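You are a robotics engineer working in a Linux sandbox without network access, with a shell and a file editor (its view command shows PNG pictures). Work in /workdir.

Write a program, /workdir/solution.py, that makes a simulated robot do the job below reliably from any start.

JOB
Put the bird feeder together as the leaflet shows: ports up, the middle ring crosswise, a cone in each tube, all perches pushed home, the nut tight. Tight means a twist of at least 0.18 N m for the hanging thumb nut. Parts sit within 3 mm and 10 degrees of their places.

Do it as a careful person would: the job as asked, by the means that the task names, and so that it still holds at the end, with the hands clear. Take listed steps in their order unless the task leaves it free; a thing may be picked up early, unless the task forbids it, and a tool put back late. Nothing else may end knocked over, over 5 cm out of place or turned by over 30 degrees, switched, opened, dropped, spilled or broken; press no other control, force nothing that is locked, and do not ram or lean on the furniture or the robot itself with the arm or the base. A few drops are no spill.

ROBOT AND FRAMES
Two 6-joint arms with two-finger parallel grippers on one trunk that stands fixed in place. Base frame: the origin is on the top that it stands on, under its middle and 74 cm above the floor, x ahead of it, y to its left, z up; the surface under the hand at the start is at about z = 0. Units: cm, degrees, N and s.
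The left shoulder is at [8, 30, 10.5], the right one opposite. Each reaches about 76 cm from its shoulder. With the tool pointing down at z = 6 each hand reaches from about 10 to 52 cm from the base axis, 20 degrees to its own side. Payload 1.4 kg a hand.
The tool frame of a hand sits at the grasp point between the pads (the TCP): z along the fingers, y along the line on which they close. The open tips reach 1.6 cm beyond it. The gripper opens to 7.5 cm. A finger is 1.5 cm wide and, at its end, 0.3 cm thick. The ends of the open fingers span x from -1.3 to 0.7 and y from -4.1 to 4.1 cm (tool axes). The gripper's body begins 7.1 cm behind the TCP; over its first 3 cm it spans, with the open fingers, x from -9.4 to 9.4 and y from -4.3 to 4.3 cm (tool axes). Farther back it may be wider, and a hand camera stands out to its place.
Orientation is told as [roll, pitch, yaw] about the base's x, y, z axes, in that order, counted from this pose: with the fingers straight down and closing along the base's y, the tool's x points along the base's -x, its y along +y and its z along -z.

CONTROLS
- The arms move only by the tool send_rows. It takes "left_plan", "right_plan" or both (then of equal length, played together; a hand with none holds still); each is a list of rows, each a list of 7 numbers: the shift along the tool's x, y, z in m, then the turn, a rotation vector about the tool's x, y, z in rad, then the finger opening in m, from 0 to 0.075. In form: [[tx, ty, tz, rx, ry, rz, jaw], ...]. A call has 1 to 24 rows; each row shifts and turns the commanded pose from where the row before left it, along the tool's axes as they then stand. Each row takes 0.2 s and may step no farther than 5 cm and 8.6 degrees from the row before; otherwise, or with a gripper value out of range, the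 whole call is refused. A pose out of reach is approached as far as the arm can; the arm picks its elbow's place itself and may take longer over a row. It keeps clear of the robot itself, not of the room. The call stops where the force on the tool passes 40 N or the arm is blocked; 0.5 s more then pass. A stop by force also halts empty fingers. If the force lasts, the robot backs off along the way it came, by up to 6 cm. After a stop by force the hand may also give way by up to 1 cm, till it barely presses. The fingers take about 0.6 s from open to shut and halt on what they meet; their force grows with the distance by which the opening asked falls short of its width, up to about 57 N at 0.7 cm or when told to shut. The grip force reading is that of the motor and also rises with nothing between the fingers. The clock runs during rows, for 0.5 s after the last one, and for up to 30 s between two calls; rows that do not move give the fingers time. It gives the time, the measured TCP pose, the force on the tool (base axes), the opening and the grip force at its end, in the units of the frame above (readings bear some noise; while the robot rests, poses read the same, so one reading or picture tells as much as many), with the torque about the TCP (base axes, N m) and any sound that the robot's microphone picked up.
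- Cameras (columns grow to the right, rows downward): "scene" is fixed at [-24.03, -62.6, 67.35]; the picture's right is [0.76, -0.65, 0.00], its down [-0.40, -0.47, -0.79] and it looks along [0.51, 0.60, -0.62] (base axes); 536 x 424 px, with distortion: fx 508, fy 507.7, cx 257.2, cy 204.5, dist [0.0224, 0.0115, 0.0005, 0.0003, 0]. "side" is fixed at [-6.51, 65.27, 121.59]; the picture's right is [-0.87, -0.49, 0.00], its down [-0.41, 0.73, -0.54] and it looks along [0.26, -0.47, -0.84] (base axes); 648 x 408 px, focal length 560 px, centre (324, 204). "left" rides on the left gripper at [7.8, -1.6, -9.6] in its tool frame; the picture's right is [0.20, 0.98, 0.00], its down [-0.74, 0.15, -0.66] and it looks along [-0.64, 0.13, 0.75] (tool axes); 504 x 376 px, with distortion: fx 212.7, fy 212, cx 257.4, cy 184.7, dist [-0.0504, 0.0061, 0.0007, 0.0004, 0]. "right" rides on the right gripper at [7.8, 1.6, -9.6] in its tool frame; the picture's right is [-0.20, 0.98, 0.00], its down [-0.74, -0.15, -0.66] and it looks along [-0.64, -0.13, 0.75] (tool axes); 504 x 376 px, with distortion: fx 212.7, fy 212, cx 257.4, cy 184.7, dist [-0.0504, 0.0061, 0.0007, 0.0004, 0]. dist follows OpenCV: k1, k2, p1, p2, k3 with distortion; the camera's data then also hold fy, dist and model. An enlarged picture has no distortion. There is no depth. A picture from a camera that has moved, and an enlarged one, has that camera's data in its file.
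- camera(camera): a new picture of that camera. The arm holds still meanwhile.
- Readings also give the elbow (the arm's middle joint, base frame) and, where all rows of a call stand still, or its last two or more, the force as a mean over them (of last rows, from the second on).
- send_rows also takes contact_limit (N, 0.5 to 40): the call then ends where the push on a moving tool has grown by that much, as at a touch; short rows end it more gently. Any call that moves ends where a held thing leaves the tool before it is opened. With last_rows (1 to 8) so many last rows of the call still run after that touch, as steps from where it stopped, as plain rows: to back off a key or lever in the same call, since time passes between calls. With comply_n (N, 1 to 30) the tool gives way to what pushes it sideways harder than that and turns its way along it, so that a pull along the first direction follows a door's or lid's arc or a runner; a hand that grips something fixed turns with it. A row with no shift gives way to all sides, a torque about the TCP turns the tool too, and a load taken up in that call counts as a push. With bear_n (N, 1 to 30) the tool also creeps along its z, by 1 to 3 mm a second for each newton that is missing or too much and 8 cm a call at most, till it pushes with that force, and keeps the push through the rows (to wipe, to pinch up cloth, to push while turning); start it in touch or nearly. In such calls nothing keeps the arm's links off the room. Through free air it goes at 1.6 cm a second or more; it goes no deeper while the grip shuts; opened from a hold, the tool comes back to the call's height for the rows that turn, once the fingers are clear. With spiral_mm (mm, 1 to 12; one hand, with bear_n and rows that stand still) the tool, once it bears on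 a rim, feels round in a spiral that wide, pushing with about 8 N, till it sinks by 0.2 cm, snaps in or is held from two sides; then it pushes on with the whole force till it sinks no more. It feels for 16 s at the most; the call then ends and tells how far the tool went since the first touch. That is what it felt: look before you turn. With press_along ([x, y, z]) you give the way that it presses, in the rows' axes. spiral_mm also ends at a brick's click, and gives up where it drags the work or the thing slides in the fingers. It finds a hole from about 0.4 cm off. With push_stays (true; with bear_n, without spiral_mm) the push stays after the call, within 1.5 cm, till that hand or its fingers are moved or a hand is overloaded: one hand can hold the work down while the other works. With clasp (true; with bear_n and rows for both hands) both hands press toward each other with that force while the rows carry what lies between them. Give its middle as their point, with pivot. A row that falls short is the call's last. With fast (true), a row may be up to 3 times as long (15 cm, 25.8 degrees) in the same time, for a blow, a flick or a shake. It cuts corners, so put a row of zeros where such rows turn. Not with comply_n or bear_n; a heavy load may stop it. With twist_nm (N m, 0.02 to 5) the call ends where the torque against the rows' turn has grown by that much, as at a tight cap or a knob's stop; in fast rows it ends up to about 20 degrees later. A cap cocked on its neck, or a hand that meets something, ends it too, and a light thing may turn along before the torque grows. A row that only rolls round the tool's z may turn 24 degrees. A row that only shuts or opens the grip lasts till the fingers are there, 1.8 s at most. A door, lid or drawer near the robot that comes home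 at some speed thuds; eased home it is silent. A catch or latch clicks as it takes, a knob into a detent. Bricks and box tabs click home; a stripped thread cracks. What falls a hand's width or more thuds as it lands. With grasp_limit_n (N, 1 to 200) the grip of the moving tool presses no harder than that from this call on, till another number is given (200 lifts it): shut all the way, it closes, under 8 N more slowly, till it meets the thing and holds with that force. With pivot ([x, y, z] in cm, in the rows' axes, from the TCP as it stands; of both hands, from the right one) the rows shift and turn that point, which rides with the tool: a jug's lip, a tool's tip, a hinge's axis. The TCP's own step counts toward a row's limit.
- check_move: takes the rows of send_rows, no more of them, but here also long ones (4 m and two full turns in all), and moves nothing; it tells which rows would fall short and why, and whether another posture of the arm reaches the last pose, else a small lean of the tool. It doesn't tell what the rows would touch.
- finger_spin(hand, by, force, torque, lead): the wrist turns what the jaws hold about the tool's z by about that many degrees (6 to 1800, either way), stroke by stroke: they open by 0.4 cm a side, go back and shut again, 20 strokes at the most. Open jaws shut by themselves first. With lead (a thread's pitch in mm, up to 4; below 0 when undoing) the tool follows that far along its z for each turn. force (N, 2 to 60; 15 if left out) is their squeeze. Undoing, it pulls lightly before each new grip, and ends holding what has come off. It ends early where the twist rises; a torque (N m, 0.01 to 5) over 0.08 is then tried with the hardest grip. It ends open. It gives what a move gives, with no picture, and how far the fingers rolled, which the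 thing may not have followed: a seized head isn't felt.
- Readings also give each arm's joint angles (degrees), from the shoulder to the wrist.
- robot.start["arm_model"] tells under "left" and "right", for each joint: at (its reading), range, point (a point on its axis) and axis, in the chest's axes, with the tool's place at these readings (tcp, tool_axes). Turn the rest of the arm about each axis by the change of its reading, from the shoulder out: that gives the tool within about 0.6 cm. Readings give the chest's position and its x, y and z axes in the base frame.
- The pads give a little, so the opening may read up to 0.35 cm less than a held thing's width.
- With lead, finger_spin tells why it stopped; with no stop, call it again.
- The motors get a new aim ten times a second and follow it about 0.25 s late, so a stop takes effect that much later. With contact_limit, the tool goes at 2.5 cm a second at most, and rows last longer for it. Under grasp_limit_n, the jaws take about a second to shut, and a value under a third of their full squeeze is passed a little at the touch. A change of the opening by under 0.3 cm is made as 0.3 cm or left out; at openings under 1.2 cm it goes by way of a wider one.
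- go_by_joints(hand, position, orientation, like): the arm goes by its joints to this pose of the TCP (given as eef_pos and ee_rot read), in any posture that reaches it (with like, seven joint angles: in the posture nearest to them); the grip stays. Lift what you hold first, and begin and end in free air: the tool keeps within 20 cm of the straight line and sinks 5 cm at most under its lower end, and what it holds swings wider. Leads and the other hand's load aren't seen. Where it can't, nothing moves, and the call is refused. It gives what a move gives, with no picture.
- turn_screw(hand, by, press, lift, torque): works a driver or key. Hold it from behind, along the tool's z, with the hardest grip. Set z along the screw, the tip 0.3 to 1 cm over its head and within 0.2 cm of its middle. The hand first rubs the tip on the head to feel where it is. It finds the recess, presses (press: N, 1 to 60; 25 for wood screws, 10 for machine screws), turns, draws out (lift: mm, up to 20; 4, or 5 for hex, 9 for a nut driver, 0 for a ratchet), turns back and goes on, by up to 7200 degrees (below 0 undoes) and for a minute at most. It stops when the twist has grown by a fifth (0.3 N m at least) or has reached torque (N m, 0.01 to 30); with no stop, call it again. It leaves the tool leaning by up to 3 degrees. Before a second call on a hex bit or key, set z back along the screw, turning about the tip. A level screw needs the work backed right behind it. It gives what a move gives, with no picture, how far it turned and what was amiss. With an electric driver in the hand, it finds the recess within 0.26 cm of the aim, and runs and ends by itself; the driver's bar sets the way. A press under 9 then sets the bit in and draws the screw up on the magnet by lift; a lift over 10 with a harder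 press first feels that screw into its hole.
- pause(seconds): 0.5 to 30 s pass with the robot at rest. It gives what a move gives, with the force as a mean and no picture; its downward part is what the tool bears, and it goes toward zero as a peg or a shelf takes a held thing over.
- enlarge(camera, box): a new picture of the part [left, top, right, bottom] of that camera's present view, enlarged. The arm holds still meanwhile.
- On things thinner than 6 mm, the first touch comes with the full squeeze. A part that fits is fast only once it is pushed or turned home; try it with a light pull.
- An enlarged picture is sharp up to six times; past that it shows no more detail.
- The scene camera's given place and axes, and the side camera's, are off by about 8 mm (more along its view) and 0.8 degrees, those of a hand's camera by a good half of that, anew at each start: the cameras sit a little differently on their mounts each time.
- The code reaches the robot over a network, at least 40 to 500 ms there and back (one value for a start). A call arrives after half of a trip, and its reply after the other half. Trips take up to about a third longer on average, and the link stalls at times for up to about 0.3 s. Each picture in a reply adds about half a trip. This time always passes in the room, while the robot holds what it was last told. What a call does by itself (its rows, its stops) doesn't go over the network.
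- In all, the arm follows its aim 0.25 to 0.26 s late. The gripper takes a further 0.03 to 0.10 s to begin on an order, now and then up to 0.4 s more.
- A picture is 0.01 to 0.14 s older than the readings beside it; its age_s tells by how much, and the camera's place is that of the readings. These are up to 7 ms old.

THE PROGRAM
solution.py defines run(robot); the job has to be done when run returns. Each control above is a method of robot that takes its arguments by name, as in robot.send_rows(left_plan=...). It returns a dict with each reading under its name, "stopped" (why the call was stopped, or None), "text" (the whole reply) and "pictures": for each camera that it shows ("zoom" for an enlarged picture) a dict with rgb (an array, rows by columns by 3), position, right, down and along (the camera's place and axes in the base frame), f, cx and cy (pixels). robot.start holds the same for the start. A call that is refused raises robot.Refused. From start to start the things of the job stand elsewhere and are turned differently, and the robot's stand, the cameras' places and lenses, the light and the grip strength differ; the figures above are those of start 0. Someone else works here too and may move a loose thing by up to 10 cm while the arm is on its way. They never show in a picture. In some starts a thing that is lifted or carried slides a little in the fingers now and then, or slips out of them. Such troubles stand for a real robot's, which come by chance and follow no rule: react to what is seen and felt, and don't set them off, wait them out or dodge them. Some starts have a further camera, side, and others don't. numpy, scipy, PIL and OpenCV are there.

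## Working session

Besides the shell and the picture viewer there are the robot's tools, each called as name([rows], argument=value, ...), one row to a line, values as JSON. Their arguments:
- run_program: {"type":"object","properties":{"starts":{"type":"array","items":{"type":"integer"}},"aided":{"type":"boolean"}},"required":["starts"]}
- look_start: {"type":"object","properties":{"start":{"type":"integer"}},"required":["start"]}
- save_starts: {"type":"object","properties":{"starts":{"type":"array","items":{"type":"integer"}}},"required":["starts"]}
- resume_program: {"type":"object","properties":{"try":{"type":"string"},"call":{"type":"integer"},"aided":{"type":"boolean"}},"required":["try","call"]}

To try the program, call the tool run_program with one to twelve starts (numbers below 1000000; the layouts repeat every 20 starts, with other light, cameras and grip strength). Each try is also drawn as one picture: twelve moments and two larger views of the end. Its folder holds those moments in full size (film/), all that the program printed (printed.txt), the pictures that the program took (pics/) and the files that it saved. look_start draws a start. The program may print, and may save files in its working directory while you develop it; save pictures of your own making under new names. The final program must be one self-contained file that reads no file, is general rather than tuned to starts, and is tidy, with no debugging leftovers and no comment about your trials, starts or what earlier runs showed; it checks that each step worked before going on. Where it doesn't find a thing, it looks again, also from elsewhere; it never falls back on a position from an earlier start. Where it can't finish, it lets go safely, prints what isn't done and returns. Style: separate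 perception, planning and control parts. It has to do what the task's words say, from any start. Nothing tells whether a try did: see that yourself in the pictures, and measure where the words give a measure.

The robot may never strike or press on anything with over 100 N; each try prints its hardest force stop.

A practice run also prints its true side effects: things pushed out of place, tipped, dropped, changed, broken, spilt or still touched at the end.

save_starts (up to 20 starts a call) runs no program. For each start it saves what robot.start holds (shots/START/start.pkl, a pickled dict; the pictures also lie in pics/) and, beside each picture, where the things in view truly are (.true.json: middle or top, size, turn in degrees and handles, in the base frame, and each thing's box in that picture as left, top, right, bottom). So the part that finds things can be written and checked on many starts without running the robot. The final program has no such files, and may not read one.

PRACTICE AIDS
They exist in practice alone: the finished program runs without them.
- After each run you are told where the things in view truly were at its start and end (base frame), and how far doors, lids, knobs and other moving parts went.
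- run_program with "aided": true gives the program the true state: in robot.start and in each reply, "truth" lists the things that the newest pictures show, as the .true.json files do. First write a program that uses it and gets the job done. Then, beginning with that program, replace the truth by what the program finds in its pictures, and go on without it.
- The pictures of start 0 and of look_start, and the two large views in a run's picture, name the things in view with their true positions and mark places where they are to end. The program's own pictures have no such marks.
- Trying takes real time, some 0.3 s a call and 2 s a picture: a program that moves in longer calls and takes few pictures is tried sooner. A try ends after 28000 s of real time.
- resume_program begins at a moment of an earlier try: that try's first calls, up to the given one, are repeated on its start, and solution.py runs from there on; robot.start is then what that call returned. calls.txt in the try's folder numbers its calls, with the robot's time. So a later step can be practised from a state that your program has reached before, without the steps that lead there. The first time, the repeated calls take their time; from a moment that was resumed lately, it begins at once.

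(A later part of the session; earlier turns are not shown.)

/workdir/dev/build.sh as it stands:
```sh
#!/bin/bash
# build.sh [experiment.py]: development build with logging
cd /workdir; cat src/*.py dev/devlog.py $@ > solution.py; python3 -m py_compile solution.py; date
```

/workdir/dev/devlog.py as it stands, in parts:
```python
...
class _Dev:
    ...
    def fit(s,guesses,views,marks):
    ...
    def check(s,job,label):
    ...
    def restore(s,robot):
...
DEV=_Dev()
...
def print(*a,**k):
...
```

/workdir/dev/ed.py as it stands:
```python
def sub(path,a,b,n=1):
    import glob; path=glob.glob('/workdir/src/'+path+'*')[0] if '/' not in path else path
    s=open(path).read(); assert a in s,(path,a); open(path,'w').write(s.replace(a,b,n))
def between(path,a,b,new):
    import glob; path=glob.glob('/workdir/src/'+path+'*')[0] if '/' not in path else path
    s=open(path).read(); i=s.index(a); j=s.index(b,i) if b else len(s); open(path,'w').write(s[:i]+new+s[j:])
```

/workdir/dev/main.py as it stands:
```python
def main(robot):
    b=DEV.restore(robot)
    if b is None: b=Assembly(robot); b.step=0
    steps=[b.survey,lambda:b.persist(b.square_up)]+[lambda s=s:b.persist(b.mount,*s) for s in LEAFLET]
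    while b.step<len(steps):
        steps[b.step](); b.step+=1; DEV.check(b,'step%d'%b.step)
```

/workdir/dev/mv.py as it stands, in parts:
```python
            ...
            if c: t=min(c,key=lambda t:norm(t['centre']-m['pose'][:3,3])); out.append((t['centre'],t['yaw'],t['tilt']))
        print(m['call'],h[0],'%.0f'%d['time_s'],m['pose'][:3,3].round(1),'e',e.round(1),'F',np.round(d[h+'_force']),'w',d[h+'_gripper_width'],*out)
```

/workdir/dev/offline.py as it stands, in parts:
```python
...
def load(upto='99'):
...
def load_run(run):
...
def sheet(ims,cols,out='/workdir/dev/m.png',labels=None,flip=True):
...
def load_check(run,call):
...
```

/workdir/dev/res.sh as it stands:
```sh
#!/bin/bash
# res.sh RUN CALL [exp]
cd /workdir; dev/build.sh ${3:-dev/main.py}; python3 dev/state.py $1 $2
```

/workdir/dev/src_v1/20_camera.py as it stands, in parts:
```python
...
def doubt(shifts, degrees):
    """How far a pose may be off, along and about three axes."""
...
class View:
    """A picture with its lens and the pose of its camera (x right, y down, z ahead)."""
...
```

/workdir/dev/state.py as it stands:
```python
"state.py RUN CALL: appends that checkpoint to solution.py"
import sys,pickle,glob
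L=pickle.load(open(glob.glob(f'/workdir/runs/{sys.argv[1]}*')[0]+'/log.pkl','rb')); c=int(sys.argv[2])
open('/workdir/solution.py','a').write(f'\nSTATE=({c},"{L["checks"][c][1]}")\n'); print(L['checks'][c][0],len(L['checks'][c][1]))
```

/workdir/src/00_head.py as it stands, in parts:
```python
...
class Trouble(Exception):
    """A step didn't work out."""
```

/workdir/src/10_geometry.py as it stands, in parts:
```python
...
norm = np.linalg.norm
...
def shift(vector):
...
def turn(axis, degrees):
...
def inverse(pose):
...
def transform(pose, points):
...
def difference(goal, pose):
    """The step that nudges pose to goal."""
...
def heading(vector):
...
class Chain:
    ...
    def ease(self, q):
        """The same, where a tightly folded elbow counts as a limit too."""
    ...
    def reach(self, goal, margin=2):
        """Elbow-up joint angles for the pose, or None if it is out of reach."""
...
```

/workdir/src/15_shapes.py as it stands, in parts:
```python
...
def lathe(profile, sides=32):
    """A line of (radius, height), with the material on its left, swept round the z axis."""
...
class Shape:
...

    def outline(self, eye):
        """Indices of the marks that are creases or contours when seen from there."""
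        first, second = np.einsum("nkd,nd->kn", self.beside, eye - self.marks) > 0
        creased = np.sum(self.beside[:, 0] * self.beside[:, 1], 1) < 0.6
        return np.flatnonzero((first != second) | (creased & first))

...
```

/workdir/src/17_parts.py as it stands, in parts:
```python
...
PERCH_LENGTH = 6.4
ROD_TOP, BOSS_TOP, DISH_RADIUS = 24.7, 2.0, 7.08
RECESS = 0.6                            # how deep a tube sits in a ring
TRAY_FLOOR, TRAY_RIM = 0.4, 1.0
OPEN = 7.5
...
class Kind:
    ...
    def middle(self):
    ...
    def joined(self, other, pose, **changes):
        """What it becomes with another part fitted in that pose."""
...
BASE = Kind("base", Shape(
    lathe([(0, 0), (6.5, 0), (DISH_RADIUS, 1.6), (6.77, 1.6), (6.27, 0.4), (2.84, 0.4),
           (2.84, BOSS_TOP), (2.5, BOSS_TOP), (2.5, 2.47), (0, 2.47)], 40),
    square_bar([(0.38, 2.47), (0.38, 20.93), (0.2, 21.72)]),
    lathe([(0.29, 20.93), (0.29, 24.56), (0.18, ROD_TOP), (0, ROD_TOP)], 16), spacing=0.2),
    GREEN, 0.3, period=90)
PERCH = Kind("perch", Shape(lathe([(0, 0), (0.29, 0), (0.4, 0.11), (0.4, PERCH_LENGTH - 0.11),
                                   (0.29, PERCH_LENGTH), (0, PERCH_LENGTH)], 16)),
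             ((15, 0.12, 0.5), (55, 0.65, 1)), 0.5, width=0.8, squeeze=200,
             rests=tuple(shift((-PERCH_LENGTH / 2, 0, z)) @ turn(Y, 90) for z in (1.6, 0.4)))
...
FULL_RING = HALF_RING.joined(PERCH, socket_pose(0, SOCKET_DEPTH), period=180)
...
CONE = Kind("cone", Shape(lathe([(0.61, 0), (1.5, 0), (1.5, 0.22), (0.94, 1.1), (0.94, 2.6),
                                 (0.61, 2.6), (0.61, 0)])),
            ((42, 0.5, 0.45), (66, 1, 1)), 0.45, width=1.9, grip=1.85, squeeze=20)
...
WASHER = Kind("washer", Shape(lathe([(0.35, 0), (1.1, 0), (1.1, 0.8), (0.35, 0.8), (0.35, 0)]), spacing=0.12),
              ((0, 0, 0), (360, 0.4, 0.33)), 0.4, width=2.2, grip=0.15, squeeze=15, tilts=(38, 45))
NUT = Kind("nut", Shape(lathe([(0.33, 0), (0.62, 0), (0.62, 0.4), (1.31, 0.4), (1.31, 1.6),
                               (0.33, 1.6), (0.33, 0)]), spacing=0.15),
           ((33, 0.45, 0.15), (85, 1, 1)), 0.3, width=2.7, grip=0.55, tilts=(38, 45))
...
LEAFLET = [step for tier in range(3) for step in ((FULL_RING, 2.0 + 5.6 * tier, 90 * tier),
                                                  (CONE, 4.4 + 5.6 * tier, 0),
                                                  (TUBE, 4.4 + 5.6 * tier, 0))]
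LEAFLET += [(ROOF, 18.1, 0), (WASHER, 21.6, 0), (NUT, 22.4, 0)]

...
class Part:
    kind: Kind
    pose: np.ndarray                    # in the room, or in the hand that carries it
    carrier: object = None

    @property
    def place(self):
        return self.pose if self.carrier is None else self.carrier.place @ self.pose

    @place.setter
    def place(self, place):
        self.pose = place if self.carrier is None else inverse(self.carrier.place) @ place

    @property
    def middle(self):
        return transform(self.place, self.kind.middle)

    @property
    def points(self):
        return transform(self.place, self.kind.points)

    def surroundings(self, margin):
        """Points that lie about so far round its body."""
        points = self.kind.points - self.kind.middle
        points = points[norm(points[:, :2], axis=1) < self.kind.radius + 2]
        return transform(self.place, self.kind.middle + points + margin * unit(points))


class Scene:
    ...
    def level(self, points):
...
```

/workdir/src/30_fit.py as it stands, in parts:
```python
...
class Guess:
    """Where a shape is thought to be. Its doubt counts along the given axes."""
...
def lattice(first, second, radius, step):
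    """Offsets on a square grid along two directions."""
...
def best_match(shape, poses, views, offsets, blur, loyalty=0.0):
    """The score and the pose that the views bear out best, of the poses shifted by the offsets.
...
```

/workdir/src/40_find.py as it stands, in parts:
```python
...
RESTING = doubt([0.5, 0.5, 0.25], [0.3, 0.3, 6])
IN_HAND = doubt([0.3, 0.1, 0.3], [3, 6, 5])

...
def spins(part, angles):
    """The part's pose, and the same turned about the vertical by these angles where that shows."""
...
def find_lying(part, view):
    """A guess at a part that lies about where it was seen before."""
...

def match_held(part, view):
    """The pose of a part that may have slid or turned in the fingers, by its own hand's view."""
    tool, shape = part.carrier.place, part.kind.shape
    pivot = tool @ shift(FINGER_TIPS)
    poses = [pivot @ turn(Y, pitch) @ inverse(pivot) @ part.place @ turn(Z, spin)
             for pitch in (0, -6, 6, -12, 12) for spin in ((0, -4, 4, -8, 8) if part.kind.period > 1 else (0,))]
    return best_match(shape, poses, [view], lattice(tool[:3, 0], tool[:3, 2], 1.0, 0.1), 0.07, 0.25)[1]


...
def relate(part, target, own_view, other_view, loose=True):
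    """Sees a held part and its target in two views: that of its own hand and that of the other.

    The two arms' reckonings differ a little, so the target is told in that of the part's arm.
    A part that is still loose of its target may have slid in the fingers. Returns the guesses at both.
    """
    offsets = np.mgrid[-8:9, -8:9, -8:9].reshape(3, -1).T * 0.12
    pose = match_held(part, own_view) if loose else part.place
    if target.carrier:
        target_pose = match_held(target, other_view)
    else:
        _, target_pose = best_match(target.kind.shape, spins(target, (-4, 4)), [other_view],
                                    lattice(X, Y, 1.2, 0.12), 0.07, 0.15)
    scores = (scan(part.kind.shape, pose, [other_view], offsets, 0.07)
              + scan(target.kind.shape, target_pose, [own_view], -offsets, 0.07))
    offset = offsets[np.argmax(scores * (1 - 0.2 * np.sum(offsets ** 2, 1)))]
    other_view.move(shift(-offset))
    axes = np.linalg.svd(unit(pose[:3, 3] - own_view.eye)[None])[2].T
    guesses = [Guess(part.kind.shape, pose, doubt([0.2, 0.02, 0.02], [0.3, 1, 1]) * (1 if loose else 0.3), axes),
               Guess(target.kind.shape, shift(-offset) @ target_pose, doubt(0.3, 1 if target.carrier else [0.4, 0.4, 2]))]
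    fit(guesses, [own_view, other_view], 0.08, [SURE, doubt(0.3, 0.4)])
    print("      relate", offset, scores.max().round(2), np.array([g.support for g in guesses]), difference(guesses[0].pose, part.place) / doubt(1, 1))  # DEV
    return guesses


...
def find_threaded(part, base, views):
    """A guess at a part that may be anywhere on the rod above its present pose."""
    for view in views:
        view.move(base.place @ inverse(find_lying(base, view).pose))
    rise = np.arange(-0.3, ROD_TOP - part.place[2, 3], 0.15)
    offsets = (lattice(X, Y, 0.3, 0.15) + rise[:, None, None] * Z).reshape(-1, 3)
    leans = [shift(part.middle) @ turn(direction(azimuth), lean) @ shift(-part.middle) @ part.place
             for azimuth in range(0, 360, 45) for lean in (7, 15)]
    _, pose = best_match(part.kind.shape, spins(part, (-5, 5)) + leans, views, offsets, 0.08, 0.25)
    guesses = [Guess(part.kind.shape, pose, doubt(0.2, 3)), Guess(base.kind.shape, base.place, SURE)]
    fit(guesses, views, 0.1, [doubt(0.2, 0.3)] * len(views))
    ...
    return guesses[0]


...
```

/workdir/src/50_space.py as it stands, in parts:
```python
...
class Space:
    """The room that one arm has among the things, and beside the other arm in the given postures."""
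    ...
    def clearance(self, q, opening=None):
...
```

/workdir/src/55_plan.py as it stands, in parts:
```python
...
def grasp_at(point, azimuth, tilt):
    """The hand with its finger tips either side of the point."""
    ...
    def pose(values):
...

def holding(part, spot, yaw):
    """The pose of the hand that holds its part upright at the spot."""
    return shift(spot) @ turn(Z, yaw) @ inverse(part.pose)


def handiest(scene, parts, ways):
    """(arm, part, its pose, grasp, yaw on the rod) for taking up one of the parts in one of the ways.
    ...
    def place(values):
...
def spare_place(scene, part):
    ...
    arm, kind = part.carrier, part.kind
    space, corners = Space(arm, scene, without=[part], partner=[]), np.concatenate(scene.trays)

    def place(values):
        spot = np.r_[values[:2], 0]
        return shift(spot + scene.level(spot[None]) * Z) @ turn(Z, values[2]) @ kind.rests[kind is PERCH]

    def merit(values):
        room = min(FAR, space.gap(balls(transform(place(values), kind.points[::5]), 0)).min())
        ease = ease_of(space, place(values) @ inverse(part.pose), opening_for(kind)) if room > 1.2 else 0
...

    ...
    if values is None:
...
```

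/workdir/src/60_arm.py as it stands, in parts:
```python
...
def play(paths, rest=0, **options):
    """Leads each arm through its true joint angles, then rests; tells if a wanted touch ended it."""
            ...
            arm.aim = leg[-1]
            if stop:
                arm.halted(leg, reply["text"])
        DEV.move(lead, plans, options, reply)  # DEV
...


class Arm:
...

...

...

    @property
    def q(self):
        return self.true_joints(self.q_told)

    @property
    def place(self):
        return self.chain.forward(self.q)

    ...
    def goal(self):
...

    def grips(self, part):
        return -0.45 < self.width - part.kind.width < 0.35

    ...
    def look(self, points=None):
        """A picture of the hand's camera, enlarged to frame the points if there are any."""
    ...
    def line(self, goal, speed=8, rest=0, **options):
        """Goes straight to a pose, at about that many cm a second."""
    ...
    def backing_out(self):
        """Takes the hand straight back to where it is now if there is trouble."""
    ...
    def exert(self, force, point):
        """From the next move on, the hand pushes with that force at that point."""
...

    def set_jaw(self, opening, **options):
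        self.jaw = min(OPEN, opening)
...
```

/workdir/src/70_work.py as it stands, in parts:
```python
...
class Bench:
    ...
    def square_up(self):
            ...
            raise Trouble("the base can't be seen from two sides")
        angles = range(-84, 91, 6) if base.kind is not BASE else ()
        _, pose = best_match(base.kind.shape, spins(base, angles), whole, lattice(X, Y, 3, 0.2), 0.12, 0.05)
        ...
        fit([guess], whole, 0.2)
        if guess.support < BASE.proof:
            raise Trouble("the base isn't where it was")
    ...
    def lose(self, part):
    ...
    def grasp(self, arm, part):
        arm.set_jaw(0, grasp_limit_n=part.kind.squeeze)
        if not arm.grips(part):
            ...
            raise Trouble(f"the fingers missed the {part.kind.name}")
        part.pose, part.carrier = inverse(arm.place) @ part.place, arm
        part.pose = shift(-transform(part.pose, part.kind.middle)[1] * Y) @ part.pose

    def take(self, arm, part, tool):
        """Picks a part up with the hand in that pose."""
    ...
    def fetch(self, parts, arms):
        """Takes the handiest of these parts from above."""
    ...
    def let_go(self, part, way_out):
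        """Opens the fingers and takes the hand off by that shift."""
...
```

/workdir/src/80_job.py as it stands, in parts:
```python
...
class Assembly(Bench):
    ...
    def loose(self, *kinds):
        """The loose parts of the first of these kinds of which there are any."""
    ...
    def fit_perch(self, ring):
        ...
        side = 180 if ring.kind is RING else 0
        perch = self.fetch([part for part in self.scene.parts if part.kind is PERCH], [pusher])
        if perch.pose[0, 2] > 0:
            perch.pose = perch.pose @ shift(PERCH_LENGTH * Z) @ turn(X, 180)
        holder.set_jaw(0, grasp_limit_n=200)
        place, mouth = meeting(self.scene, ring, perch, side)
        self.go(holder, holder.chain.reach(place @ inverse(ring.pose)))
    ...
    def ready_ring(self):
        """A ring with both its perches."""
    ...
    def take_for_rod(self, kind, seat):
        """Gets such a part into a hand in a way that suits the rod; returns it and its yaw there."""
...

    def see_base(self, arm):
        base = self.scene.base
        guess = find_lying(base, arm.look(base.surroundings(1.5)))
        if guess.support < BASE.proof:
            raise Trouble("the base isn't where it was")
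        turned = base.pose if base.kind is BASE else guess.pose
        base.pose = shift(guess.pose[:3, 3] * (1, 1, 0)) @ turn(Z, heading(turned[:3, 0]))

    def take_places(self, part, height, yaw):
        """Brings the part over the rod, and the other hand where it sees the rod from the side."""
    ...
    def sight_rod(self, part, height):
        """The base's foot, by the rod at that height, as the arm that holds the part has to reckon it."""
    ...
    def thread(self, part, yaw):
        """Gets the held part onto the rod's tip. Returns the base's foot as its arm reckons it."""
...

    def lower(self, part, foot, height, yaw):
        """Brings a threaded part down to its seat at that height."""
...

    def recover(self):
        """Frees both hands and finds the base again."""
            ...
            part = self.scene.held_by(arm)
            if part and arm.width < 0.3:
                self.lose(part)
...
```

```bash
cd /workdir/dev; python3 mv.py 019_start0 107 112 perch; python3 - <<'E'
from offline import *
for s in (0,2,3,5):
    L=pickle.load(open(f'/workdir/runs/019_start{s}/log.pkl','rb')); M=L['moves']
    for a,m in zip(M,M[1:]):
        h=m['h']
        if 'grasp_limit_n' in m['opt'] and a['d'][h+'_gripper_width']>m['d'][h+'_gripper_width']+.5:
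            near=lambda x:min(x['d']['truth'],key=lambda t:norm(t['centre']-m['pose'][:3,3]))
            print(s,m['call'],h,near(m)['name'][-5:],'moved',np.subtract(near(m)['centre'],near(a)['centre'])@m['pose'][:3,:3],'hand',(m['pose'][:3,3]-a['pose'][:3,3])@m['pose'][:3,:3])
E
```

```text
107 r 196 [ 31.7 -39.8   7.4] e [ 0.   0.   0.  -0.1  0.2 -0. ] F [ 1. -0.  2.] w 2.62 ([30.4, -39.7, 2.0], -90.0, 11)
108 r 197 [ 31.7 -40.    2.9] e [-0.  -0.1  0.1  0.  -0.1  0.3] F [0. 1. 2.] w 2.62 ([30.4, -39.7, 2.0], -90.0, 11)
109 r 198 [ 31.8 -39.8   2.8] e [ 0.1  0.  -0.1  0.   0.1  0.1] F [-2. -1. -0.] w 2.62 ([30.4, -39.7, 2.0], -90.0, 11)
110 r 199 [ 31.6 -39.8   2.8] e [-0.1  0.  -0.1  0.   0.2 -0.1] F [ 3. -2.  1.] w 2.62 ([30.4, -39.7, 2.0], -90.0, 11)
111 r 200 [ 31.4 -39.7   2.9] e [-0.3  0.2 -0.   0.2  0.9 -0.3] F [ 0. -0. -0.] w 0.68 ([29.9, -39.7, 2.1], -91.0, 12)
112 r 201 [ 31.6 -39.7   7.3] e [-0.1  0.2 -0.1  0.1  0.4  0.1] F [-0. -1. -2.] w 0.68 ([30.2, -39.8, 6.5], -91.0, 12)
0 99 left  ring moved [ 0.  -0.1 -0. ] hand [ 0.06  0.01 -0.05]
0 111 right perch moved [ 0.02 -0.5  -0.09] hand [ 0.14 -0.21 -0.07]
0 152 right perch moved [ 0.  -0.1 -0. ] hand [0.05 0.05 0.01]
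0 232 right  ring moved [0. 0. 0.] hand [ 0.1  -0.01  0.07]
0 286 left  cone moved [ 0.02 -0.09 -0.03] hand [-0.11 -0.03  0.03]
0 336 left  tube moved [ 0.02 -0.09 -0.04] hand [ 0.03 -0.09 -0.04]
0 381 left  ring moved [ 0.  -0.1  0. ] hand [ 0.05 -0.02  0.01]
0 392 right perch moved [0. 0. 0.] hand [-0.06 -0.02 -0.06]
2 105 left  ring moved [ 0.  -0.1  0. ] hand [ 0.02 -0.   -0.01]
2 116 right perch moved [0. 0. 0.] hand [0.04 0.05 0.06]
2 176 right perch moved [0. 0. 0.] hand [ 0.01 -0.03  0.08]
2 239 right  ring moved [-0.01  0.1   0.01] hand [-0.11  0.12 -0.  ]
2 285 left  cone moved [-0.01  0.14  0.01] hand [ 0.14  0.07 -0.02]
2 340 left  tube moved [0. 0. 0.] hand [0.08 0.01 0.01]
2 388 left  ring moved [ 0.  -0.1 -0. ] hand [-0.02 -0.    0.09]
2 404 right perch moved [ 0.   0.1 -0. ] hand [ 0.1  -0.02  0.03]
2 462 right perch moved [0. 0. 0.] hand [ 0.02 -0.01  0.01]
2 523 right  ring moved [-0.01  0.1   0.02] hand [-0.05 -0.09  0.02]
2 573 left  cone moved [ 0.03 -0.09 -0.04] hand [ 0.11 -0.06  0.11]
2 617 left  tube moved [0. 0. 0.] hand [0.08 0.03 0.05]
3 103 left  ring moved [ 0.  -0.1 -0. ] hand [ 0.02 -0.01 -0.01]
3 114 right perch moved [0. 0. 0.] hand [0.03 0.01 0.04]
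3 163 right perch moved [-0.  -0.1 -0. ] hand [ 0.01  0.04 -0.03]
3 268 right  ring moved [-0.    0.2   0.01] hand [-0.05  0.1   0.07]
3 315 left  cone moved [0. 0. 0.] hand [ 0.05 -0.02 -0.  ]
3 372 left  tube moved [ 0.03 -0.13 -0.05] hand [-0.04 -0.02  0.01]
3 421 left  ring moved [-0.   0.1  0. ] hand [ 0.03  0.04 -0.06]
3 435 right perch moved [ 0.  -0.1 -0. ] hand [0.01 0.05 0.02]
3 475 right perch moved [0. 0. 0.] hand [-0.03 -0.01  0.04]
3 556 right  ring moved [-0.04 -0.21  0.06] hand [-0.1  -0.06 -0.01]
3 607 left  cone moved [0. 0. 0.] hand [-0.02  0.    0.02]
3 652 left  tube moved [-0.02  0.09  0.04] hand [ 0.09 -0.02  0.04]
3 700 left  ring moved [ 0.05  0.09 -0.  ] hand [ 0.02 -0.01 -0.01]
3 712 right perch moved [ 0.  -0.1  0. ] hand [0.04 0.02 0.05]
3 805 left  ring moved [-0.02  0.   -0.1 ] hand [ 0.15 -0.08  0.1 ]
3 915 left  ring moved [-0.06  0.09 -0.09] hand [-0.05  0.07  0.03]
3 978 left  ring moved [0. 0. 0.] hand [ 0.03 -0.05  0.01]
5 98 left  ring moved [ 0.  -0.1  0. ] hand [-0.01  0.02  0.08]
5 107 right perch moved [ 0.  -0.1 -0. ] hand [0.02 0.04 0.01]
```

```bash
cd /workdir/dev; python3 - <<'E'
from ed import *
sub('15','''    def outline(self, eye):''','''    def only(self, chosen):
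        """The same shape, with edges to be sought at the chosen marks alone."""
        some = copy.copy(self)
        some.marks, some.tangents, some.beside = self.marks[chosen], self.tangents[chosen], self.beside[chosen]
        return some

    def outline(self, eye):''')
sub('40','''def match_held(part, view):''','''def find_stack(base, views, radius=1.5, angle=16):
    """A guess at the base with what is on it, shifted and turned by so much at most."""
    shape = base.kind.shape
    offsets = np.concatenate([lattice(X, Y, radius, 0.14) + height * Z for height in (-0.24, 0, 0.24)])
    guess = Guess(shape, best_match(shape, [base.place], views, offsets, 0.09, 0.1)[1], UPRIGHT)
    fit([guess], views, 0.12)
    if base.kind is not BASE:
        perches = shape.only((norm(shape.marks[:, :2], axis=1) > 3) & (np.abs(shape.marks[:, 2] - 9) < 7))
        poses = [guess.pose @ turn(Z, yaw) for yaw in sorted(range(-angle, angle + 1), key=abs)]
        guess.pose = best_match(perches, poses, views, lattice(X, Y, 0.1, 0.1), 0.08, 0.15)[1]
        fit([guess], views, 0.08)
    print("   stack", difference(guess.pose, base.place) / doubt(1, 1), "%.2f" % guess.support)  # DEV
    return guess


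def match_held(part, view):''')
sub('40','''IN_HAND =''','''UPRIGHT = doubt([0.5, 0.5, 0.25], 0.3)
IN_HAND =''')
sub('40','''spins(target, (-4, 4)), [other_view],
                                    lattice(X, Y, 1.2, 0.12), 0.07, 0.15)''','''[target.place], [other_view],
                                    lattice(X, Y, 1.2, 0.12), 0.07, 0.15)''')
sub('40','doubt(0.3, 1 if target.carrier else [0.4, 0.4, 2])','doubt(0.3, 1 if target.carrier else 0.4)')
sub('40','inverse(find_lying(base, view).pose)','inverse(find_stack(base, [view], angle=0).pose)')
between('70','        angles = range(-84','        if guess.support < BASE.proof','''        guess = find_stack(base, whole, 3, 90)
''')
between('80','    def see_base','    def take_places','''    def see_base(self, arm):
        base = self.scene.base
        guess = find_stack(base, [arm.look(base.surroundings(2.5))])
        if guess.support < BASE.proof:
            raise Trouble("the base isn't where it was")
        base.pose = shift(guess.pose[:3, 3] * (1, 1, 0)) @ turn(Z, heading(guess.pose[:3, 0]))

''')
E
cat > t31.py <<'E'
from offline import *
for run in ('019_start2','019_start3'):
  L=load_run(run); V=L['views']; calls=sorted(L['checks'])
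  for c,c2 in zip(calls[2:],calls[3:]):
    b=load_check(run,c); base=b.scene.base
    recs=[f for f in L['fits'] if c<f['call']<=c2 and len(f['poses'])==1 and abs(f['poses'][0][2,3])<.5 and norm(f['poses'][0][:2,3]-base.place[:2,3])<2]
    for f in recs[:2]:
        v=V[f['views'][0][0]]; t=[t for t in v.truth if 'base' in t['name']][0]
        t0=time.time(); g=find_stack(base,[v]); print(run,f['call'],v.hand,'yaw %.1f true %.0f'%(heading(g.pose[:3,0]),t['yaw']+90),round(time.time()-t0,1))
E
python3 t31.py | grep -v stack
```

```text
019_start2 306 right yaw -2.8 true -1 0.1
019_start2 327 right yaw -1.9 true -1 0.1
019_start2 350 right yaw -2.3 true -1 0.1
019_start2 376 right yaw -2.4 true -1 0.1
019_start2 540 left yaw -1.0 true -1 0.2
019_start2 563 left yaw -10.0 true -11 0.1
019_start2 585 right yaw -11.1 true -11 0.2
019_start2 607 right yaw -11.1 true -11 0.2
019_start2 627 right yaw -11.2 true -11 0.2
019_start2 648 right yaw -10.9 true -10 0.2
019_start3 337 right yaw 0.0 true 0 0.1
019_start3 357 right yaw 0.0 true 0 0.1
019_start3 384 right yaw 0.6 true 0 0.1
019_start3 405 right yaw -0.6 true 0 0.1
019_start3 570 left yaw 0.1 true 0 0.1
019_start3 593 left yaw -9.1 true -10 0.2
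019_start3 621 right yaw -12.9 true -10 0.2
019_start3 642 right yaw -13.9 true -10 0.2
019_start3 663 right yaw -13.8 true -10 0.2
019_start3 689 right yaw -13.8 true -11 0.2
```

```bash
cd /workdir/dev; python3 - <<'E'
from ed import *
sub('17','ROD_TOP, BOSS_TOP, DISH_RADIUS = 24.7, 2.0, 7.08','ROD_TOP, ROD_SHOULDER, BOSS_TOP, DISH_RADIUS = 24.7, 20.93, 2.0, 7.08')
sub('17','''(0.38, 20.93), (0.2, 21.72)]),
    lathe([(0.29, 20.93),''','''(0.38, ROD_SHOULDER), (0.2, 21.72)]),
    lathe([(0.29, ROD_SHOULDER),''')
sub('17','''    carrier: object = None
''','''    carrier: object = None
    origin: np.ndarray = None           # where it was last picked up
''')
sub('60','''        if stop:
            raise Trouble(f"the {lead.name} arm was stopped: {stop}")''','''        for arm in (lead, lead.partner):
            if stop and f"({arm.name} hand): the held thing left" in stop and arm.jaw < OPEN:
                arm.set_jaw(OPEN)
        if stop:
            raise Trouble(f"the {lead.name} arm was stopped: {stop}")''')
sub('60','''    def grips(self, part):
        return -0.45''','''    @property
    def lag(self):
        """How far something keeps the hand from its goal."""
        return self.place[:3, 3] - self.goal[:3, 3]

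    def grips(self, part):
        return self.jaw == 0 and -0.45''')
sub('60','''    def set_jaw(self''','''    def bear_down(self, forces, point):
        """Presses down at the point with one of the forces after the other."""
        for force in forces:
            self.exert(-force * Z, point)
            play({self: [self.q_goal]})

    def set_jaw(self''')
sub('70','''        part.pose, part.carrier = inverse(arm.place) @ part.place, arm
''','''        part.origin, part.pose, part.carrier = part.place, inverse(arm.place) @ part.place, arm
''')
sub('55','''    space, corners = Space(arm, scene, without=[part], partner=[]), np.concatenate(scene.trays)

    def place(values):
        spot = np.r_[values[:2], 0]
        return shift(spot + scene.level(spot[None]) * Z) @ turn(Z, values[2]) @ kind.rests[kind is PERCH]
''','''    space, corners = Space(arm, scene, without=[part], partner=[]), np.concatenate(scene.trays)
    if kind is PERCH:
        return part.origin

    def place(values):
        spot = np.r_[values[:2], 0]
        return shift(spot + scene.level(spot[None]) * Z) @ turn(Z, values[2])
''')
sub('80','''        perch = self.fetch([part for part in self.scene.parts if part.kind is PERCH], [pusher])
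        if perch.pose[0, 2] > 0:
            perch.pose = perch.pose @ shift(PERCH_LENGTH * Z) @ turn(X, 180)
''','''        perch = self.fetch([part for part in self.scene.parts if part.kind is PERCH], [pusher])
        if perch.pose[0, 2] > 0:
            about = shift(PERCH_LENGTH * Z) @ turn(X, 180)
            perch.pose, perch.origin = perch.pose @ about, perch.origin @ about
''')
between('80','    def lower(self','    def recover','''    def feel_down(self, part, foot, heights, yaw):
        """Lowers a part from height to height; tells whether it went freely all the way."""
        for height in heights:
            part.carrier.line(holding(part, foot + height * Z, yaw), 5)
            if part.carrier.lag[2] > 0.55:
                print("   jam", height, part.carrier.lag)  # DEV
                return False
        return True

    def lower(self, part, foot, height, yaw):
        """Brings a threaded part down over the rod's shoulder to its seat at that height."""
        arm = part.carrier
        heights = np.arange(min(ROD_SHOULDER + 0.9, part.place[2, 3] + 1), max(ROD_SHOULDER - 2.2, height + 0.8), -0.7)
        for twist in (0, 6, -6, 12, -12):
            if self.feel_down(part, foot, heights, yaw + twist):
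                break
        else:
            raise Trouble(f"the {part.kind.name} sticks on the rod")
        arm.line(holding(part, foot + (height + 1.1) * Z, yaw + twist), 6)
        foot = self.sight_rod(part, height)
        arm.line(holding(part, foot + (height + 0.7) * Z, yaw + twist), 3)
        arm.line(holding(part, foot + (height + 0.1) * Z, yaw + twist), 2)
        arm.bear_down((1.5, 0) if part.kind in (CONE, WASHER) else (3, 8, 3, 0), part.middle)

    def bring(self, kind, seat):
        """Fetches such a part and leaves it on the rod."""
        if kind is FULL_RING:
            self.ready_ring()
        part, yaw = self.take_for_rod(kind, seat)
        arm = part.carrier
        self.take_places(part, seat[2, 3], yaw)
        with arm.backing_out():
            self.lower(part, self.thread(part, yaw), seat[2, 3], yaw)
        self.let_go(part, shift(-6 * arm.place[:3, 2]))
        self.lose(part)

    def see_threaded(self, kind, seat):
        """Where such a part is on the rod, told from its seat; None if there is none."""
        base = self.scene.base
        part = Part(kind, base.place @ seat)
        points = np.r_[part.surroundings(2.5), [part.middle - 8 * Z]]
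        guess = find_threaded(part, base, [arm.look(points) for arm in self.arms])
        return inverse(part.place) @ guess.pose if guess.support > kind.proof else None

    def mount(self, kind, height, angle):
        base, seat = self.scene.base, shift(height * Z) @ turn(Z, angle)
        self.bring(kind, seat)
        self.see_base(max(self.arms, key=lambda arm: norm(arm.place[:3, 3] - base.middle)))
        self.see_threaded(kind, seat)
        self.lost.remove(kind)
        base.kind = base.kind.joined(kind, seat, period=180)
        print("   TRUE", [(t["name"][-5:], t["centre"], t["yaw"], t["tilt"]) for t in sorted(DEV.truth or [], key=lambda t: -t["centre"][2] - 99 * ("base" in t["name"])) if norm(t["centre"][:2] - base.middle[:2]) < 3][:3])  # DEV

''')
sub('80','if part and arm.width < 0.3:','if part and (arm.width < 0.3 or arm.jaw):')
sub('80','norm(arm.place[:3, 3] - base.middle)','norm(arm.place[:2, 3] - base.middle[:2])')
E
cat > t32.py <<'E'
from offline import *
b=load_check('019_start3',691); l,r=b.arms; sc=b.scene
for k,h,a in LEAFLET[6:11]: sc.base.kind=sc.base.kind.joined(k,shift(h*Z)@turn(Z,a))
sc.fixtures=sc.fixtures[:0]+0; sc.fixtures=np.array([[90,0,0.]])
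for pos in ((26,-3,0),(31,-8,0),(31,22,0),(20,0,0),(38,0,0)):
  sc.base.pose=shift(pos)
  for arm in b.arms:
    sp=Space(arm,sc,partner=[]); out=[]
    for tilt in (38,45,55,65,75,85):
        ok=[az for az in range(-150,151,3) if (q:=arm.chain.reach(grasp_at(pos+23.5*Z,az,tilt))) is not None and arm.chain.ease(q)>7 and sp.clearance(q,4.5)>.5]
        out.append((tilt,ok[0],ok[-1],3*len(ok)) if ok else None)
    print(pos,arm.name,out)
E
python3 t32.py
```

```text
(26, -3, 0) left [(38, -105, -12, 96), (45, -111, -6, 108), (55, -117, 0, 120), (65, -120, 3, 126), (75, -120, 3, 126), (85, -114, -6, 111)]
(26, -3, 0) right [(38, 6, 102, 99), (45, 0, 108, 111), (55, -6, 111, 120), (65, -6, 111, 120), (75, -6, 111, 120), (85, 3, 102, 102)]
(31, -8, 0) left [(38, -93, -21, 75), (45, -105, -9, 99), (55, -114, 0, 117), (65, -117, 6, 126), (75, -120, 9, 132), (85, -117, 0, 120)]
(31, -8, 0) right [(38, -6, 90, 99), (45, -12, 96, 111), (55, -15, 99, 117), (65, -18, 99, 120), (75, -18, 99, 120), (85, -9, 90, 102)]
(31, 22, 0) left [(38, -63, 27, 93), (45, -66, 30, 99), (55, -69, 33, 105), (65, -69, 33, 105), (75, -69, 33, 105), (85, -60, 21, 84)]
(31, 22, 0) right [None, None, (55, 42, 87, 48), (65, 21, 108, 90), (75, 9, 117, 111), (85, 0, 126, 129)]
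(20, 0, 0) left [(38, -114, -15, 102), (45, -117, -9, 111), (55, -123, -9, 117), (65, -123, -27, 99), (75, -123, -30, 96), (85, -117, -30, 90)]
(20, 0, 0) right [(38, 15, 111, 99), (45, 12, 117, 108), (55, 9, 123, 117), (65, 27, 123, 99), (75, 30, 123, 96), (85, 30, 114, 87)]
(38, 0, 0) left [(38, -84, -3, 84), (45, -93, 6, 102), (55, -102, 15, 120), (65, -105, 18, 126), (75, -108, 21, 132), (85, -102, 12, 117)]
(38, 0, 0) right [(38, 3, 81, 81), (45, -6, 93, 102), (55, -15, 102, 120), (65, -18, 105, 126), (75, -21, 108, 132), (85, -15, 99, 117)]
```

```bash
cd /workdir/dev; python3 - <<'E'
from ed import *
sub('55','''def holding(part, spot, yaw):''','''def stroke_range(scene, arm, tilt):
    """The azimuths at which a hand with that tilt begins and ends a clockwise stroke round the nut."""
    space = Space(arm, scene, without=[part for part in scene.parts if part.kind is NUT], partner=[])
    spots = transform(scene.base.place, np.outer((NUT_SEAT, ROD_TOP + 1), Z))

    def free(azimuth):
        postures = [arm.chain.reach(grasp_at(spot + NUT.grip * Z, azimuth, tilt)) for spot in spots]
        return all(q is not None and arm.chain.ease(q) > 8 and space.clearance(q, 4) > 0.3 for q in postures)

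    runs = [list(run) for is_free, run in itertools.groupby(range(150, -151, -3), free) if is_free]
    widest = max(runs, key=len, default=[0])
    return widest[0], widest[-1]


def holding(part, spot, yaw):''')
sub('17','RECESS = 0.6 ','NUT_SEAT = 22.4\nRECESS = 0.6 ')
sub('17','(NUT, 22.4, 0)','(NUT, NUT_SEAT, 0)')
E
cat > e14.py <<'E'
def main(robot):
    b=DEV.restore(robot); sc=b.scene; arm=b.arms[1]
    first,last=stroke_range(sc,arm,45); print(first,last)
    ways=[(1,arm,grasp_at(NUT.grip*Z,0,45),first-3)]
    arm,nut,nut.pose,grasp,yaw=handiest(sc,b.loose(NUT),ways)
    b.take(arm,nut,nut.pose@grasp)
    b.take_places(nut,NUT_SEAT,yaw)
    b.nut,b.yaw,b.last=nut,yaw,last
    b.foot=b.thread(nut,yaw)
    b.sight_rod(nut,ROD_TOP)
    DEV.check(b,'nut')
E
./res.sh 019_start5 89 dev/e14.py
```

```text
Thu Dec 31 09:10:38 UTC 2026
step2 44848
```

resume_program(try="019_start5", call=89, aided=true)

```text
start 5: the program ran to its end; ended at 204 s after 4 calls; force stops 0; side effects: none; picture: runs/021_start5/film.png
truly, at the start (base frame, cm): bird feeder base middle [26.0, -3.0, 12.4], turned -90.0 degrees; port ring middle [39.5, 34.7, 1.9], turned -90.0 degrees; yellow seed cone middle [39.5, 17.1, 1.7], turned -90.0 degrees; clear seed tube middle [39.5, 24.5, 2.3], turned -90.0 degrees; wooden perch middle [26.6, -27.3, 2.0], turned -90.0 degrees; wooden perch middle [26.6, -39.7, 2.0], turned -90.0 degrees; port ring middle [29.5, 34.7, 1.9], turned -90.0 degrees; yellow seed cone middle [29.5, 17.1, 1.7], turned -90.0 degrees; clear seed tube middle [29.5, 24.5, 2.3], turned -90.0 degrees; wooden perch middle [21.6, -27.3, 2.0], turned -90.0 degrees; wooden perch middle [21.6, -39.7, 2.0], turned -90.0 degrees; port ring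 middle [19.5, 34.7, 1.9], turned -90.0 degrees; yellow seed cone middle [19.5, 17.1, 1.7], turned -90.0 degrees; clear seed tube middle [19.5, 24.5, 2.3], turned -90.0 degrees; wooden perch middle [16.6, -27.3, 2.0], turned -90.0 degrees; wooden perch middle [16.6, -39.7, 2.0], turned -90.0 degrees
truly, at the end (base frame, cm): bird feeder base middle [26.0, -3.0, 12.4], turned -90.0 degrees; port ring middle [39.5, 34.7, 1.9], turned -90.0 degrees; yellow seed cone middle [39.5, 17.1, 1.7], turned -90.0 degrees; clear seed tube middle [39.5, 24.5, 2.3], turned -90.0 degrees; wooden perch middle [26.6, -27.3, 2.0], turned -90.0 degrees; wooden perch middle [26.6, -39.7, 2.0], turned -90.0 degrees; port ring middle [29.5, 34.7, 1.9], turned -90.0 degrees; yellow seed cone middle [29.5, 17.1, 1.7], turned -90.0 degrees; clear seed tube middle [29.5, 24.5, 2.3], turned -90.0 degrees; wooden perch middle [21.6, -27.3, 2.0], turned -90.0 degrees; wooden perch middle [21.6, -39.7, 2.0], turned -90.0 degrees; port ring middle [19.5, 34.7, 1.9], turned -90.0 degrees; yellow seed cone middle [19.5, 17.1, 1.7], turned -90.0 degrees; clear seed tube middle [19.5, 24.5, 2.3], turned -90.0 degrees; wooden perch middle [16.6, -27.3, 2.0], turned -90.0 degrees; wooden perch middle [16.6, -39.7, 2.0], turned -90.0 degrees
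 1937, in see_lying
    raise Trouble(f"the {part.kind.name} isn't where it was")
<run_path>.Trouble: the nut isn't where it was

real 146 cpu 1 calls 93 pics 1
```

```bash
cd /workdir/dev; cat ../runs/021*/dev.txt; cat fits.py pics.py
```

```text
93 9
   handiest right 0.77 90
   lying nut [-0.15 -0.99 -0.44 -0.06 -0.01  0.1 ] 0.27/0.81
Traceback (most recent call last):
  File "solution.py", line 2295, in run
    try: main(robot)
         ~~~~^^^^^^^
  File "solution.py", line 2303, in main
    b.take(arm,nut,nut.pose@grasp)
    ~~~~~~^^^^^^^^^^^^^^^^^^^^^^^^
  File "solution.py", line 1963, in take
    self.see_lying(arm, part)
    ~~~~~~~~~~~~~~^^^^^^^^^^^
  File "solution.py", line 1937, in see_lying
    raise Trouble(f"the {part.kind.name} isn't where it was")
<run_path>.Trouble: the nut isn't where it was

real 146 cpu 1 calls 93 pics 1
"fits.py RUN call_from call_to [cols] [size]: the fits made between these calls"
from offline import *
L=load_run(sys.argv[1]); a,b=int(sys.argv[2]),int(sys.argv[3]); size=int(sys.argv[5]) if len(sys.argv)>5 else 380; ims=[];lab=[]
for r in L['fits']:
    if a<=r['call']<=b:
        for i,_,px,su in r['views']:
            if i is not None: v=L['views'][i]; ims.append(overlay(v,px,su,scale=size/v.rgb.shape[1])); lab.append(f"c{v.call} {v.h[0]} {r['tag']} "+' '.join('%.2f'%x for x in r['support']))
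print(len(ims)); sheet(ims[:20],int(sys.argv[4]) if len(sys.argv)>4 else 4,labels=lab)
"pics.py run tag[,tag]|i,j,k|a-b [cols] [scale]: contact sheet (upright)"
from offline import *
V=load_run(glob.glob(f'/workdir/runs/{sys.argv[1]}*')[0])['views']; sel=sys.argv[2].split(','); sc=float(sys.argv[4]) if len(sys.argv)>4 else 1
def want(v):
    for s in sel:
        if s==v.tag or s==str(v.index): return True
        if '-' in s and s[0].isdigit() and int(s.split('-')[0])<=v.index<=int(s.split('-')[1]): return True
W=[v for v in V if want(v)]
sheet([cv2.resize(v.rgb,None,fx=sc,fy=sc,interpolation=cv2.INTER_AREA) for v in W],int(sys.argv[3]) if len(sys.argv)>3 else 3,labels=[f'{v.index} {v.h[0]} {v.tag} c{v.call}' for v in W])
```

```bash
cd /workdir/dev; python3 fits.py 021 0 999 1 600
```

```text
1
```

View /workdir/dev/m.png

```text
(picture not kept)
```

```bash
cd /workdir/dev; cat > t33.py <<'E'
from offline import *
ims=[]
for s in range(20):
    st=pickle.load(open(f'/workdir/shots/{s}/start.pkl','rb'))
    v=View(st['pictures']['right']); ims.append(cv2.resize(v.rgb[:300],None,fx=.76,fy=.76,interpolation=cv2.INTER_AREA))
sheet(ims,4,labels=list(range(20)))
E
python3 t33.py
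```

```text
(no output)
```

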